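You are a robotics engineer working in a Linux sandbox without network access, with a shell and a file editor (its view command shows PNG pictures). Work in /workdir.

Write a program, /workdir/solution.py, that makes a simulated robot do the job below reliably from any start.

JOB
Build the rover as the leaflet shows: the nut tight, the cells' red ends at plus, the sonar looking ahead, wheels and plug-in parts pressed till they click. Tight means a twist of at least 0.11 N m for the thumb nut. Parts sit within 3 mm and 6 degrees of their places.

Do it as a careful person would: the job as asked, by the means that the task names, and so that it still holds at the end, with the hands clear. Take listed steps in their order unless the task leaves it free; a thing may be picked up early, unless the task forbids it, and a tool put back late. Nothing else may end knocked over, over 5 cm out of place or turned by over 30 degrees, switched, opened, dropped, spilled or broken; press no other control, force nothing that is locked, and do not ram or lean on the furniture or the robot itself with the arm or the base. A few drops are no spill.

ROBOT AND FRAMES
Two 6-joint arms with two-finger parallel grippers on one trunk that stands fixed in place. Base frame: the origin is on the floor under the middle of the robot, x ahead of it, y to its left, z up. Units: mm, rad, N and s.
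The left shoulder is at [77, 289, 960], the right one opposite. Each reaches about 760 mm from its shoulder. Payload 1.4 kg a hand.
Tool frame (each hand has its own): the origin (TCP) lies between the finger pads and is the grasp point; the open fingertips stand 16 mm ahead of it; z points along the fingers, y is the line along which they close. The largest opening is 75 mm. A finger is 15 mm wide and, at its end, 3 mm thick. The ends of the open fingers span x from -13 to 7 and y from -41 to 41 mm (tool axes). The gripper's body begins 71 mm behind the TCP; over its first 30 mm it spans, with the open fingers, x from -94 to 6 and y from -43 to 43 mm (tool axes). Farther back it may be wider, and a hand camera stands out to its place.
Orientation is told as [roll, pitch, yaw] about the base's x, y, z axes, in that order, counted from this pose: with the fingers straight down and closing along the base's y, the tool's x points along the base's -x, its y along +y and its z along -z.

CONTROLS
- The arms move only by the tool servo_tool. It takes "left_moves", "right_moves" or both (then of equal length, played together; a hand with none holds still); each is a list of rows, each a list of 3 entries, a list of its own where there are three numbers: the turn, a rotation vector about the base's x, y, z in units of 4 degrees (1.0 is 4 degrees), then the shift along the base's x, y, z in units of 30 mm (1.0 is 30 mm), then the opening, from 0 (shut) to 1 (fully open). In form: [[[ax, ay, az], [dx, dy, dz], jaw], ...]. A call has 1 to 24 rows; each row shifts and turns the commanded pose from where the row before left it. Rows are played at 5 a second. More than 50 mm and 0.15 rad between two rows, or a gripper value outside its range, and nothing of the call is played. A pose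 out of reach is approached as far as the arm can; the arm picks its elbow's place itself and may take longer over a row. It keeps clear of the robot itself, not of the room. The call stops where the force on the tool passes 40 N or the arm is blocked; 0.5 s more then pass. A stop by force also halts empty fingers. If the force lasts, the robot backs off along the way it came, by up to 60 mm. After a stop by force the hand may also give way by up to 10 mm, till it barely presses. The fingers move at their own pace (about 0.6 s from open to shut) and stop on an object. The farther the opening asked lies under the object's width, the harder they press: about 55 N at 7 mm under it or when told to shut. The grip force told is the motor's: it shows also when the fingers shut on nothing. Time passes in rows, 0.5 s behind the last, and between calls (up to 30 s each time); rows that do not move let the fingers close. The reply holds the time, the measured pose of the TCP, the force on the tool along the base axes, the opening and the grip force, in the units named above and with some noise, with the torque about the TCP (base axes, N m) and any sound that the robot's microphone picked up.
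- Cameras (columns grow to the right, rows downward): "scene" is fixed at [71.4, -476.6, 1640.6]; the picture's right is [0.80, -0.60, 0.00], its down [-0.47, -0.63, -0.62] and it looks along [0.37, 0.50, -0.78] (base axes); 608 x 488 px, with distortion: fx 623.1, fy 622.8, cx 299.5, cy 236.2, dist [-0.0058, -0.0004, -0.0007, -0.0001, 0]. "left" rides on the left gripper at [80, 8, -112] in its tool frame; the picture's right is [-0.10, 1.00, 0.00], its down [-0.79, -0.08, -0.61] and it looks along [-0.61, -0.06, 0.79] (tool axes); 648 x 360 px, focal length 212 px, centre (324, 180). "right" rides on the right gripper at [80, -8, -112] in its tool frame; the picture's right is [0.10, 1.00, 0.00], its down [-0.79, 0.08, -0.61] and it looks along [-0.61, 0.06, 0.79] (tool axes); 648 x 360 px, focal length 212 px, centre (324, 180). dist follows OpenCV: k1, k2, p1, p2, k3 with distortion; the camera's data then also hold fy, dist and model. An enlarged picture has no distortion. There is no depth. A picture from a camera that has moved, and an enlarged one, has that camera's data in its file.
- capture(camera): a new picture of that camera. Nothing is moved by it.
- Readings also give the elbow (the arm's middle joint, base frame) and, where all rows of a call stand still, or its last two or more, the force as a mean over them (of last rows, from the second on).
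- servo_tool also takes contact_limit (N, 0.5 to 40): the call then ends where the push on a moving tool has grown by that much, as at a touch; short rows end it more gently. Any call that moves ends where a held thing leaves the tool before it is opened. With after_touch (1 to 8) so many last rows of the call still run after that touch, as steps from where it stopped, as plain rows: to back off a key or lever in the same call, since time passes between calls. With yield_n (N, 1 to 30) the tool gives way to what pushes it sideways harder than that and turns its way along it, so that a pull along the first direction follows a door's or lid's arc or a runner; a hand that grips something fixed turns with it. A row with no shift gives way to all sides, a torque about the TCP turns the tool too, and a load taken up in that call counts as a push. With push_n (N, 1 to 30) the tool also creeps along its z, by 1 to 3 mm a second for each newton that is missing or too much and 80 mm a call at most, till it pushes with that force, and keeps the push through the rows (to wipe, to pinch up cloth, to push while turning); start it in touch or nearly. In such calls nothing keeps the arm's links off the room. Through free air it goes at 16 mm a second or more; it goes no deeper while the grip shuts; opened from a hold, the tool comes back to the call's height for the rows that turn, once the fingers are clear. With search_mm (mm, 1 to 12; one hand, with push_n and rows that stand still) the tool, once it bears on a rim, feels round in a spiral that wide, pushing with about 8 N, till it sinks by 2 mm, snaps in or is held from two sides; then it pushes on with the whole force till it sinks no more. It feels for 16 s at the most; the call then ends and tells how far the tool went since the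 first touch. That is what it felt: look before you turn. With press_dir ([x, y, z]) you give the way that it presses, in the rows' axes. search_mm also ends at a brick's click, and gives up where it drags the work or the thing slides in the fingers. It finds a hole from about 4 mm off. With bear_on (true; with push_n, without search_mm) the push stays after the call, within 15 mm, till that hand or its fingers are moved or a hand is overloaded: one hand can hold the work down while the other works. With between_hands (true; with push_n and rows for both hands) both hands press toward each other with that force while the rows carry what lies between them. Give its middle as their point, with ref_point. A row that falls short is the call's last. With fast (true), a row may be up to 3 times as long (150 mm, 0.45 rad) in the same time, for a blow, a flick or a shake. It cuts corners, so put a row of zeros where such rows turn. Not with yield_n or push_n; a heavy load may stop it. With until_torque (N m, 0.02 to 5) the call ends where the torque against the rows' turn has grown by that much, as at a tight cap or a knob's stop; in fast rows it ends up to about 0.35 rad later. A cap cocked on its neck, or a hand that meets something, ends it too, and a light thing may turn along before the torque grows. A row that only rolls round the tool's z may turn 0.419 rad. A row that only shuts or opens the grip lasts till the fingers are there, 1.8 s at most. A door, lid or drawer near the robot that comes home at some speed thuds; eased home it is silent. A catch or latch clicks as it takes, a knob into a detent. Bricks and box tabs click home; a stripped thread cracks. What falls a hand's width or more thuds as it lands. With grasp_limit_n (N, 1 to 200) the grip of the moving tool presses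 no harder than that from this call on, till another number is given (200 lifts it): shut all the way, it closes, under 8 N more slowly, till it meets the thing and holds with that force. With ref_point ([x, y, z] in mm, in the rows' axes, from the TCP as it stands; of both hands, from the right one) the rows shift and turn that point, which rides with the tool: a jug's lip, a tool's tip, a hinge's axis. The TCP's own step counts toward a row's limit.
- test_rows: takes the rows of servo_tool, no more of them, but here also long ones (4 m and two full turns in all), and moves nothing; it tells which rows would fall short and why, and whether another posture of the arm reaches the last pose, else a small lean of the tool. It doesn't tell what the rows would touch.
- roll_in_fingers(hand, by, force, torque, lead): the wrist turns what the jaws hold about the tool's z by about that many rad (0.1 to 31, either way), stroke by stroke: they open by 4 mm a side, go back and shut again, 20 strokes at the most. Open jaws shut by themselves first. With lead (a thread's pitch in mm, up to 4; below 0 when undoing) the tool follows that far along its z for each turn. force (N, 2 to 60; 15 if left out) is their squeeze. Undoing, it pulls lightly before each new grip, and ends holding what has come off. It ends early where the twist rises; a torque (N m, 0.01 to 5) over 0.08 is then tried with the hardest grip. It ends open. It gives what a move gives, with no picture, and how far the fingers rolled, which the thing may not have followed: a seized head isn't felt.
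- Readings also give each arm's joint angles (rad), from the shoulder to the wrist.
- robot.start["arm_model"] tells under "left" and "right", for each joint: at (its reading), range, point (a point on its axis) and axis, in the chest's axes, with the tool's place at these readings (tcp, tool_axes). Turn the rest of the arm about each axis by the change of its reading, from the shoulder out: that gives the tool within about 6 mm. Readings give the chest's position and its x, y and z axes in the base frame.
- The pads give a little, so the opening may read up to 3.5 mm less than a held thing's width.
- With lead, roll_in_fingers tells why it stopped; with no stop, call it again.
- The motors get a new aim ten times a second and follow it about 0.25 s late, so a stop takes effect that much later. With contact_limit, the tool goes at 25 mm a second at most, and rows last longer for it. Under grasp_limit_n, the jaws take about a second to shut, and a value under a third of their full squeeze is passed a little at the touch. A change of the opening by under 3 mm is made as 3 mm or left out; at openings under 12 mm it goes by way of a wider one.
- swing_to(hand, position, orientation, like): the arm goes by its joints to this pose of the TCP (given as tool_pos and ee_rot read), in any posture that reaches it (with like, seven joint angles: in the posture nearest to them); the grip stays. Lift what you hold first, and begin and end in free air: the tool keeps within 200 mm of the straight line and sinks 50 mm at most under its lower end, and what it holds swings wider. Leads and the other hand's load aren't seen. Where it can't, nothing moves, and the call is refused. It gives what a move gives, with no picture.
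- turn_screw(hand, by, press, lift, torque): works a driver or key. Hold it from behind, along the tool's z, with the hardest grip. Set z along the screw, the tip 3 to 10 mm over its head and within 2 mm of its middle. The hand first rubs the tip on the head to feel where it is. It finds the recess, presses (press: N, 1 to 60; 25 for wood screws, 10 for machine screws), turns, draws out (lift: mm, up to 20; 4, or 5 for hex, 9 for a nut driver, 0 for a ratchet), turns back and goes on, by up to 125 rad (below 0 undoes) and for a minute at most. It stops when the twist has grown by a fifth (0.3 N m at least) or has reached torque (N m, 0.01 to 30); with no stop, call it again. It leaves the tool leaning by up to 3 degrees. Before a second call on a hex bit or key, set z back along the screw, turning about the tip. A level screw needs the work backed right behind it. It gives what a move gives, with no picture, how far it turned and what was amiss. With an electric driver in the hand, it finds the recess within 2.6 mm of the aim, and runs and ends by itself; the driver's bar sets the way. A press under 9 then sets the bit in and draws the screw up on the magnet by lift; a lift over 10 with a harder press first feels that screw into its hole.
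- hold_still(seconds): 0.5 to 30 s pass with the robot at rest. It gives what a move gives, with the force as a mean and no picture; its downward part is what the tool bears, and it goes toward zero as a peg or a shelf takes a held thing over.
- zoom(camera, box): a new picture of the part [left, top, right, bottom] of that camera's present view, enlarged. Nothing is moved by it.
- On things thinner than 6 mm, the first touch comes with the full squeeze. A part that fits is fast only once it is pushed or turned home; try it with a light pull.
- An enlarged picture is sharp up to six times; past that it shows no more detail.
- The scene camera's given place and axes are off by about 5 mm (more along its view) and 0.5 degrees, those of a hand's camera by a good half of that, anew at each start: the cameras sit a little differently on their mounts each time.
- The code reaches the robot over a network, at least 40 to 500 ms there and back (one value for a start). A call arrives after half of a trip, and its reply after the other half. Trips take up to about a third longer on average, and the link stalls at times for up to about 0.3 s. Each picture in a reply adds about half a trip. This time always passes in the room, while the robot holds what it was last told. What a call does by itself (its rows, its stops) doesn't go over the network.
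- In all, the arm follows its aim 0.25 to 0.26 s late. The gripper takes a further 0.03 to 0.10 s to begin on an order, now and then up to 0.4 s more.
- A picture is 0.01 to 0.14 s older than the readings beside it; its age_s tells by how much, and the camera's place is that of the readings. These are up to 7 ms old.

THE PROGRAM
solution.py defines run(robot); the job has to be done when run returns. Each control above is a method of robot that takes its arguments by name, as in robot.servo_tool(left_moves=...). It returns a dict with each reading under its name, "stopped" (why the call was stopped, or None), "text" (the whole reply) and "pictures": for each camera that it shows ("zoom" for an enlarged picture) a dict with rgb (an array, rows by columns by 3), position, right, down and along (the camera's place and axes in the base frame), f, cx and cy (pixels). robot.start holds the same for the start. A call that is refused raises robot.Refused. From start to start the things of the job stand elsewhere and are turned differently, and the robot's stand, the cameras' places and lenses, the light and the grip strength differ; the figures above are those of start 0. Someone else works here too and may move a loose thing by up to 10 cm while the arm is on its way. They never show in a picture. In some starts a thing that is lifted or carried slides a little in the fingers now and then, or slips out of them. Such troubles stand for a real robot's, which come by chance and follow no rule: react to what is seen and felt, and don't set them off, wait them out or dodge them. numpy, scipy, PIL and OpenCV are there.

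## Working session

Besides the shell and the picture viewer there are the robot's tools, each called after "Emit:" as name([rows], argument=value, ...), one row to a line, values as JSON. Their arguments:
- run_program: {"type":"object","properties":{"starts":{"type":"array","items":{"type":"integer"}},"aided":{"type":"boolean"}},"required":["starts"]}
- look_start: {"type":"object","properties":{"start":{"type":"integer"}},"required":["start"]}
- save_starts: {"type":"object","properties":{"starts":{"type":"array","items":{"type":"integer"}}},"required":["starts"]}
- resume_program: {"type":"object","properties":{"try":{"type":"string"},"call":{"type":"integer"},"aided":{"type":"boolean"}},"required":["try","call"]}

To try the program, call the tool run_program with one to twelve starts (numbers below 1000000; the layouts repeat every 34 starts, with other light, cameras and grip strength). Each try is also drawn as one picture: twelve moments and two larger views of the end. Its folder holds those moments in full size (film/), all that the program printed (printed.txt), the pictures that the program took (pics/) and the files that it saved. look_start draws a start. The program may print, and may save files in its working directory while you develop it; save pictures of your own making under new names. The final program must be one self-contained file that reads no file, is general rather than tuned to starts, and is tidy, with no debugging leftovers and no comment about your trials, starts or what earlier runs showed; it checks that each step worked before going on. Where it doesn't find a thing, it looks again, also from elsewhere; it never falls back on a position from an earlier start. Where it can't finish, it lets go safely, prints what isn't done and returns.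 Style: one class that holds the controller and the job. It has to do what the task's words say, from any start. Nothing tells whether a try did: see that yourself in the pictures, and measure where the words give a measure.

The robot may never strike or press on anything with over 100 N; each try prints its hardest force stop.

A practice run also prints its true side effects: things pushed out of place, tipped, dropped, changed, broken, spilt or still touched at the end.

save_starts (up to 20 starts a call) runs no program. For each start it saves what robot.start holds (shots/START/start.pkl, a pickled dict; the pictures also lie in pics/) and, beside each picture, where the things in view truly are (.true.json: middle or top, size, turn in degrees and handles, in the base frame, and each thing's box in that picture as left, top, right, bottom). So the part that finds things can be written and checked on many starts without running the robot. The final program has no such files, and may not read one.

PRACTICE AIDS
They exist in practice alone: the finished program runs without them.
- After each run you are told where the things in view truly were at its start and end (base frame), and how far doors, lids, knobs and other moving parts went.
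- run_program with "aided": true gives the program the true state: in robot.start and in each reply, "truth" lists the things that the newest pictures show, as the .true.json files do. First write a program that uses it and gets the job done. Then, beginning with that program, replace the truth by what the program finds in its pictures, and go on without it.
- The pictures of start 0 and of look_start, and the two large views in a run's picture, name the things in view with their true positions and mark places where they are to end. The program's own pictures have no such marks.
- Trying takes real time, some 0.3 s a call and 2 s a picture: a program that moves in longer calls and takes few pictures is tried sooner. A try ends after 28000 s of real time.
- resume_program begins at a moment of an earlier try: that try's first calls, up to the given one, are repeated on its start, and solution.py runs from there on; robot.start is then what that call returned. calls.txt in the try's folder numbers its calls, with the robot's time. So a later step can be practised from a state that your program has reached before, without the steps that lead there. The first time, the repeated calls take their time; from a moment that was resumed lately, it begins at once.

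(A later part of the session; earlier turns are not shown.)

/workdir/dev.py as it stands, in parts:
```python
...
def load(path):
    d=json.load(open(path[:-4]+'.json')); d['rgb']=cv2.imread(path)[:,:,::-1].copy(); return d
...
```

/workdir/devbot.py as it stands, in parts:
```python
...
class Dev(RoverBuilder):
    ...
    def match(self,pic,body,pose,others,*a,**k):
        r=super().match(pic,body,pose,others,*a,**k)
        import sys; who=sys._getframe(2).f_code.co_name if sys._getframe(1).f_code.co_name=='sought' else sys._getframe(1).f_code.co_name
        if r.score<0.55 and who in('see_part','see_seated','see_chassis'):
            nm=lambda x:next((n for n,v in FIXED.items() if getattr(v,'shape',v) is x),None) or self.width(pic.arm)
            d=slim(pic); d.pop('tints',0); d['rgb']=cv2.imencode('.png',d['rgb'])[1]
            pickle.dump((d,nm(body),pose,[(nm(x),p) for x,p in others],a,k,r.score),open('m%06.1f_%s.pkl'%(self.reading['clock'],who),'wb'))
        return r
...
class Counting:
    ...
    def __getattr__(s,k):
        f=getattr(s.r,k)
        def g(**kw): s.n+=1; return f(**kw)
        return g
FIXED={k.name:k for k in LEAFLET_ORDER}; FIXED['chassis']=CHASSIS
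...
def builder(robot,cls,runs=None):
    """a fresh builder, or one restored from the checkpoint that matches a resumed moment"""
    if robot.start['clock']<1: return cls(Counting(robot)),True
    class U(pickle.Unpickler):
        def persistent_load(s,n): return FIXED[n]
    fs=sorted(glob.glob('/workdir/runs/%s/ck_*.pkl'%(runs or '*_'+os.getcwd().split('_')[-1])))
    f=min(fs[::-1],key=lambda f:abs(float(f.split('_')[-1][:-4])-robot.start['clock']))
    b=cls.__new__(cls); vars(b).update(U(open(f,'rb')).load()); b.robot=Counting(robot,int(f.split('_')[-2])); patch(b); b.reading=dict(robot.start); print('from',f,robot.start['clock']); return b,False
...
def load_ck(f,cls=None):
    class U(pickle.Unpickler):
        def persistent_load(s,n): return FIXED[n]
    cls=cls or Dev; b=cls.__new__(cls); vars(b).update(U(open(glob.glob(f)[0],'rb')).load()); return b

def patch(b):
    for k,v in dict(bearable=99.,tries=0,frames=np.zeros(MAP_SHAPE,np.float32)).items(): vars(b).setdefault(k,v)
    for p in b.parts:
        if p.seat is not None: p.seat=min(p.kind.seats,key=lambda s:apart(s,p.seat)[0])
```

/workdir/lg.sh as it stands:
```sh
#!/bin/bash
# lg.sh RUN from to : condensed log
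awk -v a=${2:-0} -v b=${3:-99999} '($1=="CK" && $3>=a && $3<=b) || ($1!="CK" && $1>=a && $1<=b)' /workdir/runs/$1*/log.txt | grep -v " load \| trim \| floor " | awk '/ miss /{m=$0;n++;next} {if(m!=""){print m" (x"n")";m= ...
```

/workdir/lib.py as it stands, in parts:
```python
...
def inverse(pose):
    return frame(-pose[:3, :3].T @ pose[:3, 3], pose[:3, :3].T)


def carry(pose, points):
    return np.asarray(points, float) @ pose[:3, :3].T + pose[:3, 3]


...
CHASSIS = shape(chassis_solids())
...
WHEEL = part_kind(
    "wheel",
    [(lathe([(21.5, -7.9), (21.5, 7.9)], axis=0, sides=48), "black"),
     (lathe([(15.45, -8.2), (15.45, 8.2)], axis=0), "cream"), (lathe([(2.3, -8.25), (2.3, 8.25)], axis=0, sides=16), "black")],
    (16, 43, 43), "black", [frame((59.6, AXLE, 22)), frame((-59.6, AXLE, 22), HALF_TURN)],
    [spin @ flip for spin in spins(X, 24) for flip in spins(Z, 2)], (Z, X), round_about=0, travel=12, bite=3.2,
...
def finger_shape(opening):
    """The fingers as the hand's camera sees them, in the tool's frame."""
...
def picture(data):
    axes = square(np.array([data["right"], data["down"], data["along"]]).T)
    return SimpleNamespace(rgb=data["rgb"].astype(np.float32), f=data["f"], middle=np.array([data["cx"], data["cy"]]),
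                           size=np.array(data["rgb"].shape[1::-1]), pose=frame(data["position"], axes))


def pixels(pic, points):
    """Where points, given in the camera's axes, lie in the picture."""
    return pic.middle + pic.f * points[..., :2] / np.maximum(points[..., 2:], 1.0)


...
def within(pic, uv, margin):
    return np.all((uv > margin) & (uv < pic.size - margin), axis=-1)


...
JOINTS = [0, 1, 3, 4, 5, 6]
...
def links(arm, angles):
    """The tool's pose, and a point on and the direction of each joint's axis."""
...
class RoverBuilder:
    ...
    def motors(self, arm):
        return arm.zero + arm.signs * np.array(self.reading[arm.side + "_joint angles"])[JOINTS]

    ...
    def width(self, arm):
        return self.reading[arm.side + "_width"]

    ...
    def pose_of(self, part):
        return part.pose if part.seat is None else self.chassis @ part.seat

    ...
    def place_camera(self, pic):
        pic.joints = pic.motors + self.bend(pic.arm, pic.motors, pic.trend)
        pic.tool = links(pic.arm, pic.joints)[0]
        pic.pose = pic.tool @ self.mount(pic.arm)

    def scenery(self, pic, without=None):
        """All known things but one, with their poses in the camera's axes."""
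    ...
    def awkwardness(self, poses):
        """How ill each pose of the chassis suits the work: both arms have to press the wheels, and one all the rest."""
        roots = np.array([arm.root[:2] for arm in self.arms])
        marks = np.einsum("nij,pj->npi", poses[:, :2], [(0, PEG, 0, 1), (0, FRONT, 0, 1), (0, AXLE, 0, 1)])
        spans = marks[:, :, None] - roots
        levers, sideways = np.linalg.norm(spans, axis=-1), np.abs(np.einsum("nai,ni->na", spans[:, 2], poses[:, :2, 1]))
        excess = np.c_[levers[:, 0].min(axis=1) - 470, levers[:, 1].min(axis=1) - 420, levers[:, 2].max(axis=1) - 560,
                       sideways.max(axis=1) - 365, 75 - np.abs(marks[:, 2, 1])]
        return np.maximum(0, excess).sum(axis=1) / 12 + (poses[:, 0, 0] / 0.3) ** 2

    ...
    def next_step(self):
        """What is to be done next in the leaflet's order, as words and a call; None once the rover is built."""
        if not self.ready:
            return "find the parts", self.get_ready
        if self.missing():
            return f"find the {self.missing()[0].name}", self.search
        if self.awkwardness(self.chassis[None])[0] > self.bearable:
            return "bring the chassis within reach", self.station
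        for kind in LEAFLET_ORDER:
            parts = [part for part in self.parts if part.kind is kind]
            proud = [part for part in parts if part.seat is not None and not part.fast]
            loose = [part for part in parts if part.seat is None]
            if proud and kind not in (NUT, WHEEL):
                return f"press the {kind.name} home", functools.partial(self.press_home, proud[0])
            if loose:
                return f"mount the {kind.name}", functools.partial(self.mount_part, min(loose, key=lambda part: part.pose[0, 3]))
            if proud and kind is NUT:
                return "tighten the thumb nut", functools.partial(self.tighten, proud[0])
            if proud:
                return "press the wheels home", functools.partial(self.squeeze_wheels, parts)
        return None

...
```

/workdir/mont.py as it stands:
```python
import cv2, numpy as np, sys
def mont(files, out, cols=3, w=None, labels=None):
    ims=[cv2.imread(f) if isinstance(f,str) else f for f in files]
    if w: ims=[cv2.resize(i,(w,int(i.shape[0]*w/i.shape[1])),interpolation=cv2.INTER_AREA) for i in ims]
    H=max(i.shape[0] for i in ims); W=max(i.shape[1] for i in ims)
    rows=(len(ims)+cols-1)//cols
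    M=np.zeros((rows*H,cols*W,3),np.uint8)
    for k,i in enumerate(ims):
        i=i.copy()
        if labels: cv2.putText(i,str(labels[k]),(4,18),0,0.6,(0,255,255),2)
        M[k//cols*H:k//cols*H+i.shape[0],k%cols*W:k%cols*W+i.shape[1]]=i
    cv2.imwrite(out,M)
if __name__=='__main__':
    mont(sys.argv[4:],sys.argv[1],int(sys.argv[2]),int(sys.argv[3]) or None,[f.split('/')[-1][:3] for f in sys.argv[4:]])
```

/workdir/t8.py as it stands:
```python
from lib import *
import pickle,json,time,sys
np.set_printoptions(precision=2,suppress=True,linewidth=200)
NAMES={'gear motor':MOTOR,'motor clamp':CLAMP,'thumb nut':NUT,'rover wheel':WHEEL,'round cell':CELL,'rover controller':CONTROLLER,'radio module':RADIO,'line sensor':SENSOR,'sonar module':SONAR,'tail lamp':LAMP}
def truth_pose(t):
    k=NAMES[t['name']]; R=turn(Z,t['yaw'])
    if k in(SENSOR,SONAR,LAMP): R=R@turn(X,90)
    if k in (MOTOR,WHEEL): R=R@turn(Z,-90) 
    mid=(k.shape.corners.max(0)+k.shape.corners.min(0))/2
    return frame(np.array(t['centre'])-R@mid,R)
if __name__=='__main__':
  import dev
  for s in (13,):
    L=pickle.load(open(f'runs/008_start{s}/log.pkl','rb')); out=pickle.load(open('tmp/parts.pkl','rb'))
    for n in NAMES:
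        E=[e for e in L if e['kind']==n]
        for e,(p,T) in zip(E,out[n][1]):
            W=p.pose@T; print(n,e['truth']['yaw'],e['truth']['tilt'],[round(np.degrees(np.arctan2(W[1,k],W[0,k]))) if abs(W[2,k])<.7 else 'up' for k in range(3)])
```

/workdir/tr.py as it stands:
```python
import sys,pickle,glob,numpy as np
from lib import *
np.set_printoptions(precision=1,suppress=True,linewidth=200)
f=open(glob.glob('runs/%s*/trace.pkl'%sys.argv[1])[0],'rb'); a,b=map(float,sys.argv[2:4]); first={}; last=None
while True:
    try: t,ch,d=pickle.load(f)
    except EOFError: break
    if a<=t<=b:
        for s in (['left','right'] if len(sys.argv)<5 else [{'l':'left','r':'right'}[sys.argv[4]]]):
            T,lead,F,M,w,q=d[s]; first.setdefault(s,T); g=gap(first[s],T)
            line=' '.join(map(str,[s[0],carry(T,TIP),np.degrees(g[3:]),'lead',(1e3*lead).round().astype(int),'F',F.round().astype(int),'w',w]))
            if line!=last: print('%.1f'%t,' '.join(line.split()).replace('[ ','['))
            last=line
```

```bash
cd /workdir && grep -H "out of reach" runs/065_*/texts.txt | sed 's/runs.065_//; s/.texts.txt//; s/hand out of reach, approached as far as the arm can//' | cut -c1-190; cat runs/065_start9/pics/1371_zoom.json | tr -d ' \n' | cut -c1-400; echo; grep -c test_rows runs/065_start9/calls.txt; tail -2 runs/065_start9/calls.txt; ls runs/065_start9 | grep ck_ | sort -t_ -k2 -n | tail -1; grep -n "1[23]\.. s" runs/065_start9/calls.txt | tail -1
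```

```text
start10:275.9 left : row 2 (row 2: the arm is stretched; short by 15.0 mm and 0.0 rad) stops so far: 1, the hardest at 40 N
start12:1081.0 left : row 2 (row 2: joint 4 at its end (1 is at the shoulder); short by 9.0 mm and 0.0 rad)
start12:1082.1 left : row 1 (row 1: joint 4 at its end (1 is at the shoulder); short by 8.0 mm and 0.0 rad)
start12:1083.3 left : row 1 (row 1: joint 4 at its end (1 is at the shoulder); short by 8.0 mm and 0.0 rad)
start12:1084.4 left : row 1 (row 1: joint 4 at its end (1 is at the shoulder); short by 7.0 mm and 0.0 rad)
start12:1109.7 left : row 4 (row 4: the arm would meet the other arm; short by 10.0 mm and 0.017 rad)
start6:1577.2 left : row 3 (row 3: joint 4 at its end (1 is at the shoulder); short by 15.0 mm and 0.0 rad) stops so far: 1, the hardest at 40 N
start6:1578.4 left : row 2 (row 2: joint 4 at its end (1 is at the shoulder); short by 15.0 mm and 0.0 rad) stops so far: 1, the hardest at 40 N
start6:1579.6 left : row 2 (row 2: joint 4 at its end (1 is at the shoulder); short by 16.0 mm and 0.0 rad) stops so far: 1, the hardest at 40 N
start6:1580.6 left : row 1 (row 1: joint 4 at its end (1 is at the shoulder); short by 7.0 mm and 0.0 rad) stops so far: 1, the hardest at 40 N
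{"position":[376.9,-143.8,905.8],"right":[-0.3314,0.9435,-0.0023],"down":[0.7114,0.2515,0.6561],"along":[0.6196,0.2158,-0.7546],"f":489.1,"cx":337.8,"cy":212.3,"age_s":0.018}

63
1368 2321.2 s swing_to
1369 2324.8 s servo_tool
ck_1312_2209.4.pkl
1362:1362 2312.0 s servo_tool
```

```bash
cd /workdir && cat > t40.py <<'E'
from devbot import *
import json,dev,t31
trace=functools.lru_cache(None)(t31.trace)
@functools.lru_cache(None)
def _cams(run):
    b=load_ck('runs/%s/ck_0_*.pkl'%run); T=trace(run)
    return np.array([(links(a.as_read,np.array([r[2][a.side][5] for r in T],float))[0]@a.mount)[:,:3,3] for a in b.arms]),[float(l.split()[1]) for l in open('runs/%s/calls.txt'%run)]
def pic_time(run,call):
    """clock, arm index and trace index of a saved zoom"""
    d=json.load(open('runs/%s/pics/%03d_zoom.json'%(run,call))); cams,calls=_cams(run); ts=np.array([r[0] for r in trace(run)])
    e=np.linalg.norm(cams-d['position'],axis=2)+0.003*np.abs(ts-calls[min(call,len(calls))-1]); a,k=np.unravel_index(e.argmin(),e.shape); return ts[k],a,k
def zooms(run): return sorted(int(os.path.basename(f).split('_')[0]) for f in glob.glob('runs/%s/pics/*_zoom.png'%run))
def ck_at(run,t):
    cks=sorted(glob.glob('runs/%s/ck_*.pkl'%run),key=lambda f:float(f.split('_')[-1][:-4])); b=load_ck([f for f in cks if float(f.split('_')[-1][:-4])<=t+.01][-1]); patch(b)
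    T=min(trace(run),key=lambda r:abs(r[0]-t)); b.reading={'clock':t}; b.tell=lambda *a:None
    for a in b.arms:
        q=T[2][a.side][5]; full=np.zeros(7); full[JOINTS]=(q-a.zero)/a.signs; b.reading[a.side+'_joint angles']=full; b.reading[a.side+'_width']=T[2][a.side][4]
    b.chassis=T[1].astype(float); b.__class__=RoverBuilder; return b
def at_call(run,call):
    """builder at the last checkpoint before a picture, and that picture"""
    t,a,k=pic_time(run,call); b=ck_at(run,t); pic=picture(dev.load('runs/%s/pics/%03d_zoom.png'%(run,call))); arm=b.arms[a]
    pic.arm,pic.motors,pic.trend=arm,b.motors(arm),arm.trend; pic.fingers=finger_shape(round(b.width(arm),1)); b.place_camera(pic)
    return b,pic
def load_match(f):
    d,name,pose,others,a,k,score=pickle.load(open(f,'rb')); d['rgb']=cv2.imdecode(d['rgb'],1).astype(np.float32); pic=SimpleNamespace(**d)
    sh=lambda n:getattr(FIXED[n],'shape',FIXED[n]) if isinstance(n,str) else finger_shape(round(n,1))
    return pic,sh(name),pose,[(sh(n),p) for n,p in others],a,k,score,name
E
cat > at.py <<'E'
"""at.py RUN cols width clocks... -> tmp/m.png"""
from t40 import *
import sys,subprocess
run=sys.argv[1]; Z_=[(pic_time(run,c)[0],c) for c in zooms(run)]; fs=[]
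for t in map(float,sys.argv[4:]):
    tt,c=min(Z_,key=lambda z:abs(z[0]-t)); print('%.0f'%tt,c,end='; '); fs.append('runs/%s/pics/%03d_zoom.png'%(run,c))
subprocess.run(['python3','mont.py','tmp/m.png',sys.argv[2],sys.argv[3],*fs])
E
sed -i 's/def g(\*\*kw): s.n+=1; return f(\*\*kw)/def g(**kw): s.n+=k!="test_rows"; return f(**kw)/' devbot.py
cat > t41.py <<'E'
from t40 import *
import sys
run,t0=sys.argv[1],float(sys.argv[2]); last=-99
for c in zooms(run):
    t=pic_time(run,c)[0]
    if t<t0 or t<last+25: continue
    b,pic=at_call(run,c)
    W=[p for p in b.parts if p.kind is WHEEL and p.seat is not None]
    vis=[p for p in W if within(pic,pixels(pic,carry(inverse(pic.pose),b.pose_of(p)[:3,3])),30)]
    if not vis: continue
    ch=b.match(pic,CHASSIS,b.chassis,b.scenery(pic,CHASSIS),4,1.5,seek=10)
    if ch.score<0.6: continue
    b.chassis=ch.pose; o=[]
    for p in vis:
        s=b.match(pic,WHEEL.shape,b.chassis@p.seat,b.scenery(pic,p),(3,.7,.7),2.5,b.chassis[:3,:3],seek=5)
        if s.score>0.6: o.append('%.1f(%.2f)'%((inverse(b.chassis)@s.pose)[0,3],s.score))
    if o: print('%.0f'%t,*o,end='; ',flush=True); last=t
print()
E
export OMP_NUM_THREADS=1; (timeout 280 python3 t41.py 065_start9 1140 > /tmp/a.txt 2>&1 & timeout 280 python3 t41.py 065_start11 1100 > /tmp/b.txt 2>&1; wait); cat /tmp/a.txt /tmp/b.txt | tail -5
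```

```text
1151 59.5(0.95); 1182 59.3(0.93); 1273 -59.8(0.95); 1373 59.6(0.88) -62.4(0.95); 1646 -61.8(0.94); 1935 -61.7(0.94); 1987 -61.7(0.95); 2153 -60.7(0.96); 2182 -60.6(0.96); 
1105 60.4(0.88); 1152 60.1(0.90); 1196 61.2(0.95); 1372 -60.9(0.81); 1678 62.4(0.90); 1708 62.4(0.91); 1735 62.4(0.92); 
```

```bash
cd /workdir && export OMP_NUM_THREADS=1; (for r in "065_start29 1335" "065_start1 1240" "065_start3 1150" ; do echo -n "$r: "; timeout 280 python3 t41.py $r; done > /tmp/a.txt 2>&1 & for r in "065_start25 1285" "062_start14 1440" "062_start2 1135" "062_start5 1440"; do echo -n "$r: "; timeout 280 python3 t41.py $r; done > /tmp/b.txt 2>&1; wait); cat /tmp/a.txt /tmp/b.txt | sed 's/(0\.[0-9]*)//g' | cut -c1-330; python3 tr.py 065_start9 1105 1135 | cut -c1-120
```

```text
065_start29 1335: 1336 59.4; 1362 60.0; 1408 59.9; 1439 60.1; 1486 62.2; 1591 -59.0; 1724 -59.6; 1884 60.8; 2079 -59.7; 2109 -59.7; 
065_start1 1240: 1263 59.8; 1318 59.9; 1452 -59.5; 1669 -58.6; 1863 59.6 -59.2; 1940 -59.1; 1968 -59.2; 2059 59.4; 
065_start3 1150: 1150 59.7; 1178 -59.9; 1268 59.8; 1773 59.6 -62.1; 1816 60.8 -61.6; 
065_start25 1285: 1299 59.6 -59.7; 1326 60.0; 1379 60.7; 1895 60.5; 1952 61.5; 1977 61.6; 2038 61.5; 2067 63.0; 
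062_start14 1440: 1444 -60.0; 1474 59.6; 1532 59.5; 1706 -62.5; 1856 -62.3; 2015 -61.3; 2086 59.4; 2116 59.6; 2241 -61.7; 
062_start2 1135: 1136 59.6; 1161 59.7; 1205 60.1; 1232 60.2; 1421 61.3; 1449 61.0; 1582 -59.8 61.0; 1721 -59.8 61.0; 1755 -59.7 60.9; 1786 -59.8 61.0; 
062_start5 1440: 1441 60.7; 1470 60.1; 1496 59.9; 1535 60.0; 1734 -61.6; 1761 -61.7 59.6; 1906 -60.0; 2022 -59.9; 2066 -59.3; 2093 -59.3; 2127 -59.3; 2166 -59.8 60.4; 2226 -59.7; 2262 -59.6 60.0; 2292 -59.8; 2322 -59.8 60.4; 2353 -59.9; 2570 -59.8 60.4; 2748 -59.4; 2787 -60.8; 2840 -59.6; 2932 61.7; 2969 61.3; 3003 -59.6 61.2; 3
1105.9 l [421.4 -66.4 759.3] [-0. 0. -0.] lead [-4 17 -5 3 16 -15] F [-2 2 2] w 57.8
1105.9 r [416. -210. 754.4] [0. 0. -0.] lead [8 16 -7 6 14 8] F [-2 0 1] w 58.0
1105.9 l [421.4 -66.4 759.3] [-0. 0. -0.] lead [-4 17 -5 3 16 -15] F [-2 2 2] w 57.8
1105.9 r [416. -210. 754.4] [0. 0. -0.] lead [8 16 -7 6 14 8] F [-2 0 1] w 58.0
1108.8 l [421.3 -66.5 759.3] [0. 0.1 0.1] lead [-4 17 -5 3 16 -13] F [-2 2 1] w 57.8
1108.8 r [418.6 -188.9 758.3] [-1. -0.1 0.4] lead [8 -27 8 -4 -12 9] F [1 -1 -1] w 58.0
1111.0 l [421.3 -66.4 759.2] [0.1 0.1 0.2] lead [-4 17 -5 3 15 -11] F [-2 2 1] w 42.7
1111.0 r [418.7 -188.9 758.9] [-1. -0.1 0.3] lead [8 -25 8 -6 -12 7] F [1 -1 0] w 41.8
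1113.4 l [419.9 -71.7 761.6] [-0.8 -0.1 -0.4] lead [-60 -17 -32 -155 -147 1] F [0 12 -1] w 42.7
1113.4 r [416.9 -184.5 759.2] [-0.4 0.1 0.8] lead [50 -2 -1 5 174 0] F [-1 -11 0] w 41.8
1116.0 l [419.5 -71.8 761.4] [-0.8 -0.1 -0.4] lead [-65 -18 -36 -165 -156 1] F [0 12 0] w 42.7
1116.0 r [416.5 -184.5 759.2] [-0.4 0.1 0.8] lead [54 -2 -1 3 188 1] F [-2 -12 1] w 41.8
1118.7 l [420. -72.2 761.9] [-0.9 -0.2 -0.4] lead [-65 -18 -34 -165 -156 1] F [1 13 0] w 42.7
1118.7 r [416.5 -184.5 759.2] [-0.4 0.2 0.8] lead [54 -2 -1 3 188 0] F [0 -14 -1] w 41.8
1121.5 l [420.4 -73. 762.5] [-1. -0.3 -0.5] lead [-64 -18 -32 -164 -156 1] F [-1 14 0] w 42.5
1121.5 r [416.5 -184.5 759.2] [-0.4 0.2 0.8] lead [54 -2 -1 3 188 0] F [0 -14 1] w 41.8
1121.5 l [420.4 -73. 762.5] [-1. -0.3 -0.5] lead [-64 -18 -32 -164 -156 1] F [-1 14 0] w 42.5
1121.5 r [416.5 -184.5 759.2] [-0.4 0.2 0.8] lead [54 -2 -1 3 188 0] F [0 -14 1] w 41.8
1125.3 l [420.4 -73. 762.5] [-1. -0.4 -0.5] lead [-64 -18 -32 -164 -156 0] F [0 14 -1] w 42.5
1125.3 r [416.8 -185.1 759.2] [-0.4 0.2 0.6] lead [56 -2 -1 3 188 0] F [1 -12 0] w 41.8
1125.3 l [420.4 -73. 762.5] [-1. -0.4 -0.5] lead [-64 -18 -32 -164 -156 0] F [0 14 -1] w 42.5
1125.3 r [416.8 -185.1 759.2] [-0.4 0.2 0.6] lead [56 -2 -1 3 188 0] F [1 -12 0] w 41.8
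1127.9 l [421.2 -69.6 760.2] [-0.2 -0.3 -0.1] lead [-3 -2 0 -7 -11 0] F [0 1 -1] w 42.5
1127.9 r [417.4 -188.6 758.2] [-0.9 0.2 0.4] lead [7 -1 2 -3 8 3] F [0 -2 0] w 41.8
1130.1 l [421.2 -69.6 760.2] [-0.2 -0.3 -0.1] lead [0 0 0 0 0 0] F [-1 1 0] w 42.5
1130.1 r [417.4 -188.9 758. ] [-1. 0.2 0.4] lead [0 0 0 0 2 0] F [0 -1 0] w 41.8
1131.7 l [420.9 -69.2 759.1] [-0. -0.3 -0.1] lead [8 -29 12 2 -15 13] F [3 -2 -1] w 42.5
1131.7 r [417.2 -189. 758.4] [-0.9 0.3 0.7] lead [-9 18 -6 3 0 -6] F [-2 1 1] w 41.8
1133.5 l [421. -69.2 759. ] [-0.1 -0.5 -0.2] lead [8 -29 12 2 -15 9] F [3 -2 -1] w 57.5
1133.5 r [417.9 -190. 758.5] [-0.9 0.2 0.6] lead [-6 18 -5 3 0 -4] F [-1 1 1] w 58.0
```

```bash
cd /workdir && cat > t42.py <<'E'
from t40 import *
import sys
for run in sys.argv[1:]:
    T=trace(run); ts=np.array([t[0] for t in T]); what=''; row=[]; prev=None; snap=False
    def flush():
        if row: print(run[4:],what,' '.join(row)); row.clear()
    for l in open('runs/%s/log.txt'%run):
        w=l.split()
        if w[0]=='CK': flush(); what=' '.join(w[2:]).replace('mount the ','').replace('press the ','P '); prev=None
        elif w[1]=='heard': snap=True; ts_=float(w[0])
        elif w[1]=='bear':
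            k=np.flatnonzero(np.abs(ts-float(w[0]))<.06)[0]; d=T[k][2]; s=max(d,key=lambda s:np.abs(d[s][1]).max())
            val=(lambda d:np.linalg.norm(carry(d['left'][0],TIP)-carry(d['right'][0],TIP))) if 'wheels' in what else (lambda d:carry(d[s][0],TIP)[2])
            if prev is None: prev=val(T[k-1][2])
            row.append('%s:%.1f%s'%(w[2],val(d)-prev,'*' if snap else '')); snap=False
        elif w[1]=='inspect' and row: row.append('[%s %s]'%(l.split('[')[0].split()[-2],' '.join(l.split('[')[1].split(']')[0].split())))
    flush()
E
python3 t42.py 065_start9 065_start29 065_start1 065_start11 | cut -c1-260
```

```text
start9 1069 P wheels home 14:-9.7 17:-9.8 20:-10.2 23:-11.0* 31:-10.4 [0.95 -0.1 0.1 0.1 -0.1 0. 0.2] [0.76 0.1 -0.4 0.2 0. -0.2 -0.3]
start9 1153 cell 8:-1.0 11:-5.4 14:-7.5*
start9 1210 cell 8:-0.7 11:-1.7 14:-5.5 17:-8.2*
start9 1301 controller 13:-1.9 16:-2.0 19:-2.4 22:-2.6 25:-4.0*
start9 1377 radio 12:-0.6 15:-1.1 18:-1.4 21:-1.5 24:-2.5 27:-2.6 30:-3.6*
start9 1439 line sensor 2:0.9 [0.67 -0.2 0. 1.8 0.4 0.8 -1.3]
start9 1584 P line sensor home 13:-1.8 16:-1.9 19:-2.6 22:-2.9 25:-3.4 28:-3.5 31:-4.0 34:-4.2 37:-4.9 40:-6.2 43:-8.0 [0.77 0.1 -0.1 1.1 -0.2 -0.1 -1.3]
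start9 1644 line sensor 13:-1.4 16:-2.7*
start9 1736 line sensor 3:0.6 [0.54 -0.2 -0.1 1.6 -0.1 1.5 -1.2]
start9 1884 P line sensor home 13:-1.6 16:-1.8 19:-2.4 22:-2.4 25:-2.9 28:-3.1 31:-3.7 34:-3.9 37:-3.9 40:-4.5 43:-5.3 [0.58 0.3 -2.2 5.3 -3.8 -0. -1.5]
start9 2004 line sensor 13:-1.7 16:-2.1 19:-3.1*
start9 2057 tail lamp 9:-1.3 12:-1.8 15:-2.2 18:-3.5 21:-4.6*
start9 2209 sonar 13:-2.4 16:-3.7*
start29 1254 P wheels home 14:-9.2 17:-10.9 20:-11.4* 28:-12.6* [0.93 -0.3 0.2 0.3 -0.1 0.3 -0.8] [0.79 -0.2 -1.2 0.2 -0. 1.5 -1.]
start29 1334 cell 8:-1.0 11:-1.9 14:-7.0*
start29 1386 cell 8:-1.7 11:-2.0 14:-8.1*
start29 1460 controller 13:-2.2 16:-2.8 19:-2.9 22:-3.7 25:-3.8 28:-4.4 31:-5.8*
start29 1522 radio 12:-1.2 15:-1.6 18:-2.3 21:-2.9 24:-4.0*
start29 1584 line sensor 13:-1.8 16:-1.8 19:-2.1 22:-2.6 25:-3.0 28:-3.3 [0.71 0.1 0.3 1.4 0.6 -1. 1.9]
start29 1679 P line sensor home 13:-2.0 16:-2.3 19:-3.1 22:-3.3 25:-3.7 28:-4.1 31:-4.6 34:-4.9 37:-5.3 40:-5.9 43:-5.9 [0.59 -0.5 -0. 3.9 -0.3 -3.7 -0.1]
start29 1724 line sensor 13:-2.1 16:-3.1 19:-3.1 22:-3.9 25:-5.0 28:-5.0 31:-7.0*
start29 1824 line sensor 13:-1.1 16:-1.9 19:-2.0 22:-2.8 25:-3.7*
start29 1979 tail lamp 9:-2.8 12:-3.1 15:-4.4 18:-5.7 21:-6.2 24:-7.1 27:-8.8*
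start29 2118 sonar 13:-2.3 16:-2.4 19:-3.0 22:-3.7 25:-5.2*
start1 1038 P wheels home 14:-12.7 17:-14.6 20:-14.8 23:-15.6* 31:-16.2 [0.77 0.1 -0.2 -0.1 -0.1 0.2 0.1] [0.84 -1.3 -0.5 0.3 0.1 -0.9 -1.2]
start1 1139 P wheels home 14:-8.6 17:-10.6 20:-10.6 23:-11.7 26:-11.7 29:-11.0 32:-11.0 35:-11.4 [0.96 0.1 -0.3 -0. 0.1 0.1 0.1] [0.67 0.7 -0.1 0.7 0.1 -3.2 -0.1]
start1 1238 cell 8:-1.1 11:-1.5 14:-2.2 17:-3.1 20:-8.7*
start1 1296 cell 8:-0.8 11:-1.6 14:-6.8*
start1 1351 controller 13:-0.9 16:-2.3 19:-2.6 22:-3.5 25:-3.8 28:-3.7 29:-3.9 [0.85 0.4 -0. 1.6 0.1 -1.9 0.7]
start1 1433 P controller home 13:-0.6 16:-0.7 19:-1.4 22:-2.4*
start1 1473 radio 12:-2.5 15:-2.6 18:-3.5*
start1 1535 line sensor 13:-2.1 16:-2.1 19:-2.5 22:-2.7 25:-2.9 28:-4.0 31:-4.5 34:-5.8 37:-7.5*
start1 1654 line sensor 13:-1.7 16:-2.5 19:-2.5 22:-3.4 25:-3.8 28:-4.8 31:-5.7*
start1 1814 tail lamp 9:-1.4 12:-2.3 15:-3.0 18:-4.4 21:-4.8 24:-5.8 27:-6.2 30:-7.4*
start1 1995 sonar 13:-2.3 16:-2.3 19:-2.9 22:-3.1 25:-4.3*
start11 1026 P wheels home 14:-11.3 17:-12.0 20:-11.6 23:-12.3 26:-12.2* 33:-12.3 [0.88 0.8 -0.5 0.1 0.1 0.3 1.] [0.89 -0.1 -0.3 0.3 -0.1 0.1 0.1]
start11 1132 cell 8:-0.8 11:-1.6 14:-5.0 17:-7.9*
start11 1177 cell 8:-0.8 11:-2.5 14:-2.5 17:-7.7*
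start11 1230 controller 13:-1.9 16:-2.3 19:-3.5 22:-4.4 25:-4.4 28:-5.1*
start11 1286 radio 12:-1.5 15:-1.5 18:-2.3 21:-3.7*
start11 1332 line sensor 13:-1.3 16:-2.5 19:-3.3*
start11 1418 line sensor 13:-1.0 16:-1.3 19:-1.4 22:-1.9 25:-2.1 28:-2.5 31:-2.8 34:-4.0*
start11 1579 tail lamp 9:-1.9 12:-2.8 15:-4.2 18:-5.0*
start11 1766 sonar 13:-1.6 16:-2.6*
```

```bash
cd /workdir
./lg.sh 065_start8 900 1330 | grep -v "miss\|colour" | cut -c1-90 | head -34; ls runs/065_start8 | grep "^v1[0-3]" | head -20 | tr '\n' ' '
```

```text
 918.5 twist True 15 0.07 18.5 
 930.1 inspect thumb nut 0.92 177 [-0.8 -0.2 -1.2 -0.1 0.3 0.1] loose [-1.5 -0.4 -2.2] sw 
 959.0 twist True 15 0.09 18.5 
 970.5 inspect thumb nut 0.93 177 [-0.9 -0.2 -1.6 -0.1 0.4 -0.3] loose [-1.7 -0.3 -2.8] sw
 989.8 twist True 10 0.3 18.5 
1004.9 inspect thumb nut 0.94 177 [-0.9 -0.2 -2.1 -0.3 1. -0.4] loose [-1.4 -0.3 -3.1] sw 
CK 532 1005 mount the wheel
1004.9 plan wheel left SEAT [0. 0.] 43.0
1016.5 part wheel 0.49 534 [-3.1 -7.5 1.7 0.6 -0. 1.1] sw 0.36
1025.9 part wheel 0.18 493 [1.6 0.2 0.6 0. -0. 1.3] sw 0.12
1028.8 grip 43.0 42.0 [0.6 0. 2.1 0. 0.4 -0. ]
1031.2 slid 0.93 [0.3 4.2 4.9 -0.3 -0. -0.8]
1045.5 slid 0.93 [-0.3 -2.2 1.5 -0.7 0. 0.2]
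1060.8 force [-2.63 4.14 -0.06] [377.49 -119.29]
1067.2 inspect wheel 0.93 473 [-2.2 0.2 0.3 -0. -0.1 -1.6] loose [-2.5 0.2 0.8] sw 0.02 d 
CK 572 1067 mount the wheel
1067.2 plan wheel left [353. 7.] [6. 6.] 16.0
1073.5 part wheel 0.35 239 [-5.6 -3. -0.2 -0.2 -0. 5.5] sw -0.03
1073.5 setback the wheel is not where it was
1073.5 recover
CK 582 1089 find the wheel
1099.4 clue wheel 0.36 [518. 242. 764.] [0. 0. 1.]
1099.4 clue wheel 0.28 [519. 260. 752.] [1. 0. 0.01]
1114.1 clue wheel 0.06 [462. -118. 782.] [-0.07 -0.33 0.94]
1114.1 clue wheel 0.49 [319. -150. 782.] [-0.1 0.26 0.96]
1132.5 clue wheel 0.30 [500. 253. 767.] [-0.01 -0. 1. ]
1132.5 clue wheel 0.38 [514. 258. 761.] [1. -0. -0.]
1139.3 clue wheel 0.49 [418. -102. 782.] [0.08 -0.35 0.93]
1139.3 clue wheel 0.12 [451. -122. 779.] [-0.02 0.03 1. ]
1149.3 clue wheel 0.54 [228. 211. 763.] [-0. 0. 1.]
1149.3 clue wheel 0.08 [220. 191. 750.] [1. 0. -0.]
1149.3 clue wheel 0.22 [514. 255. 763.] [0. -0. 1.]
1149.3 clue wheel 0.24 [523. 254. 749.] [1. -0. -0.]
1155.9 clue wheel 0.34 [519. 247. 771.] [-0. -0. 1.]
v1004_inspect.jpg v1016_part.jpg v1025_part.jpg v1067_inspect.jpg v1073_part.jpg v1099_wheel_0.28.jpg v1099_wheel_0.36.jpg v1114_wheel_0.06.jpg v1114_wheel_0.49.jpg v1132_wheel_0.30.jpg v1132_wheel_0.38.jpg v1139_wheel_0.12.jpg v1139_wheel_0.49.jpg v1149_wheel_0.08.jpg v1149_wheel_0.22.jpg v1149_wheel_0.24.jpg v1149_wheel_0.54.jpg v1155_wheel_0.34.jpg v1155_wheel_0.42.jpg v1166_wheel_0.15.jpg 
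```

```bash
cd /workdir && wc -l src/*.py && ls
```

```text
    68 src/a_geom.py
    78 src/b_shapes.py
   144 src/c_models.py
   170 src/d_vision.py
    52 src/d_wtints.py
   229 src/e_arm.py
   379 src/f_motion.py
   194 src/g_see.py
   165 src/g_survey.py
   117 src/h_plan.py
    95 src/h_station.py
   276 src/i_handle.py
   192 src/j_steps.py
   151 src/k_job.py
  2310 total
__pycache__
at.py
build.py
calib.py
chk.py
crop.py
dev.py
devbot.py
ed.py
final.py
harness.py
head.txt
kin.py
lg.sh
lib.py
make.py
mock.py
mon.sh
mont.py
pics
plot.py
pm.py
runs
shots
sol_full.py
solution.py
src
start0
t1.py
t10.py
t11.py
t12.py
t13.py
t14.out
t14.py
t15.py
t16.py
t17.py
t18.py
t19.py
t2.py
t20.py
t21.py
t22.py
t23.py
t24.py
t25.py
t26.py
t27.py
t28.py
t29.py
t3.py
t30.py
t31.py
t32.py
t33.py
t34.py
t35.py
t4.py
t40.py
t41.py
t42.py
t5.py
t6.py
t7.py
t8.py
t9.py
tmp
tr.py
```

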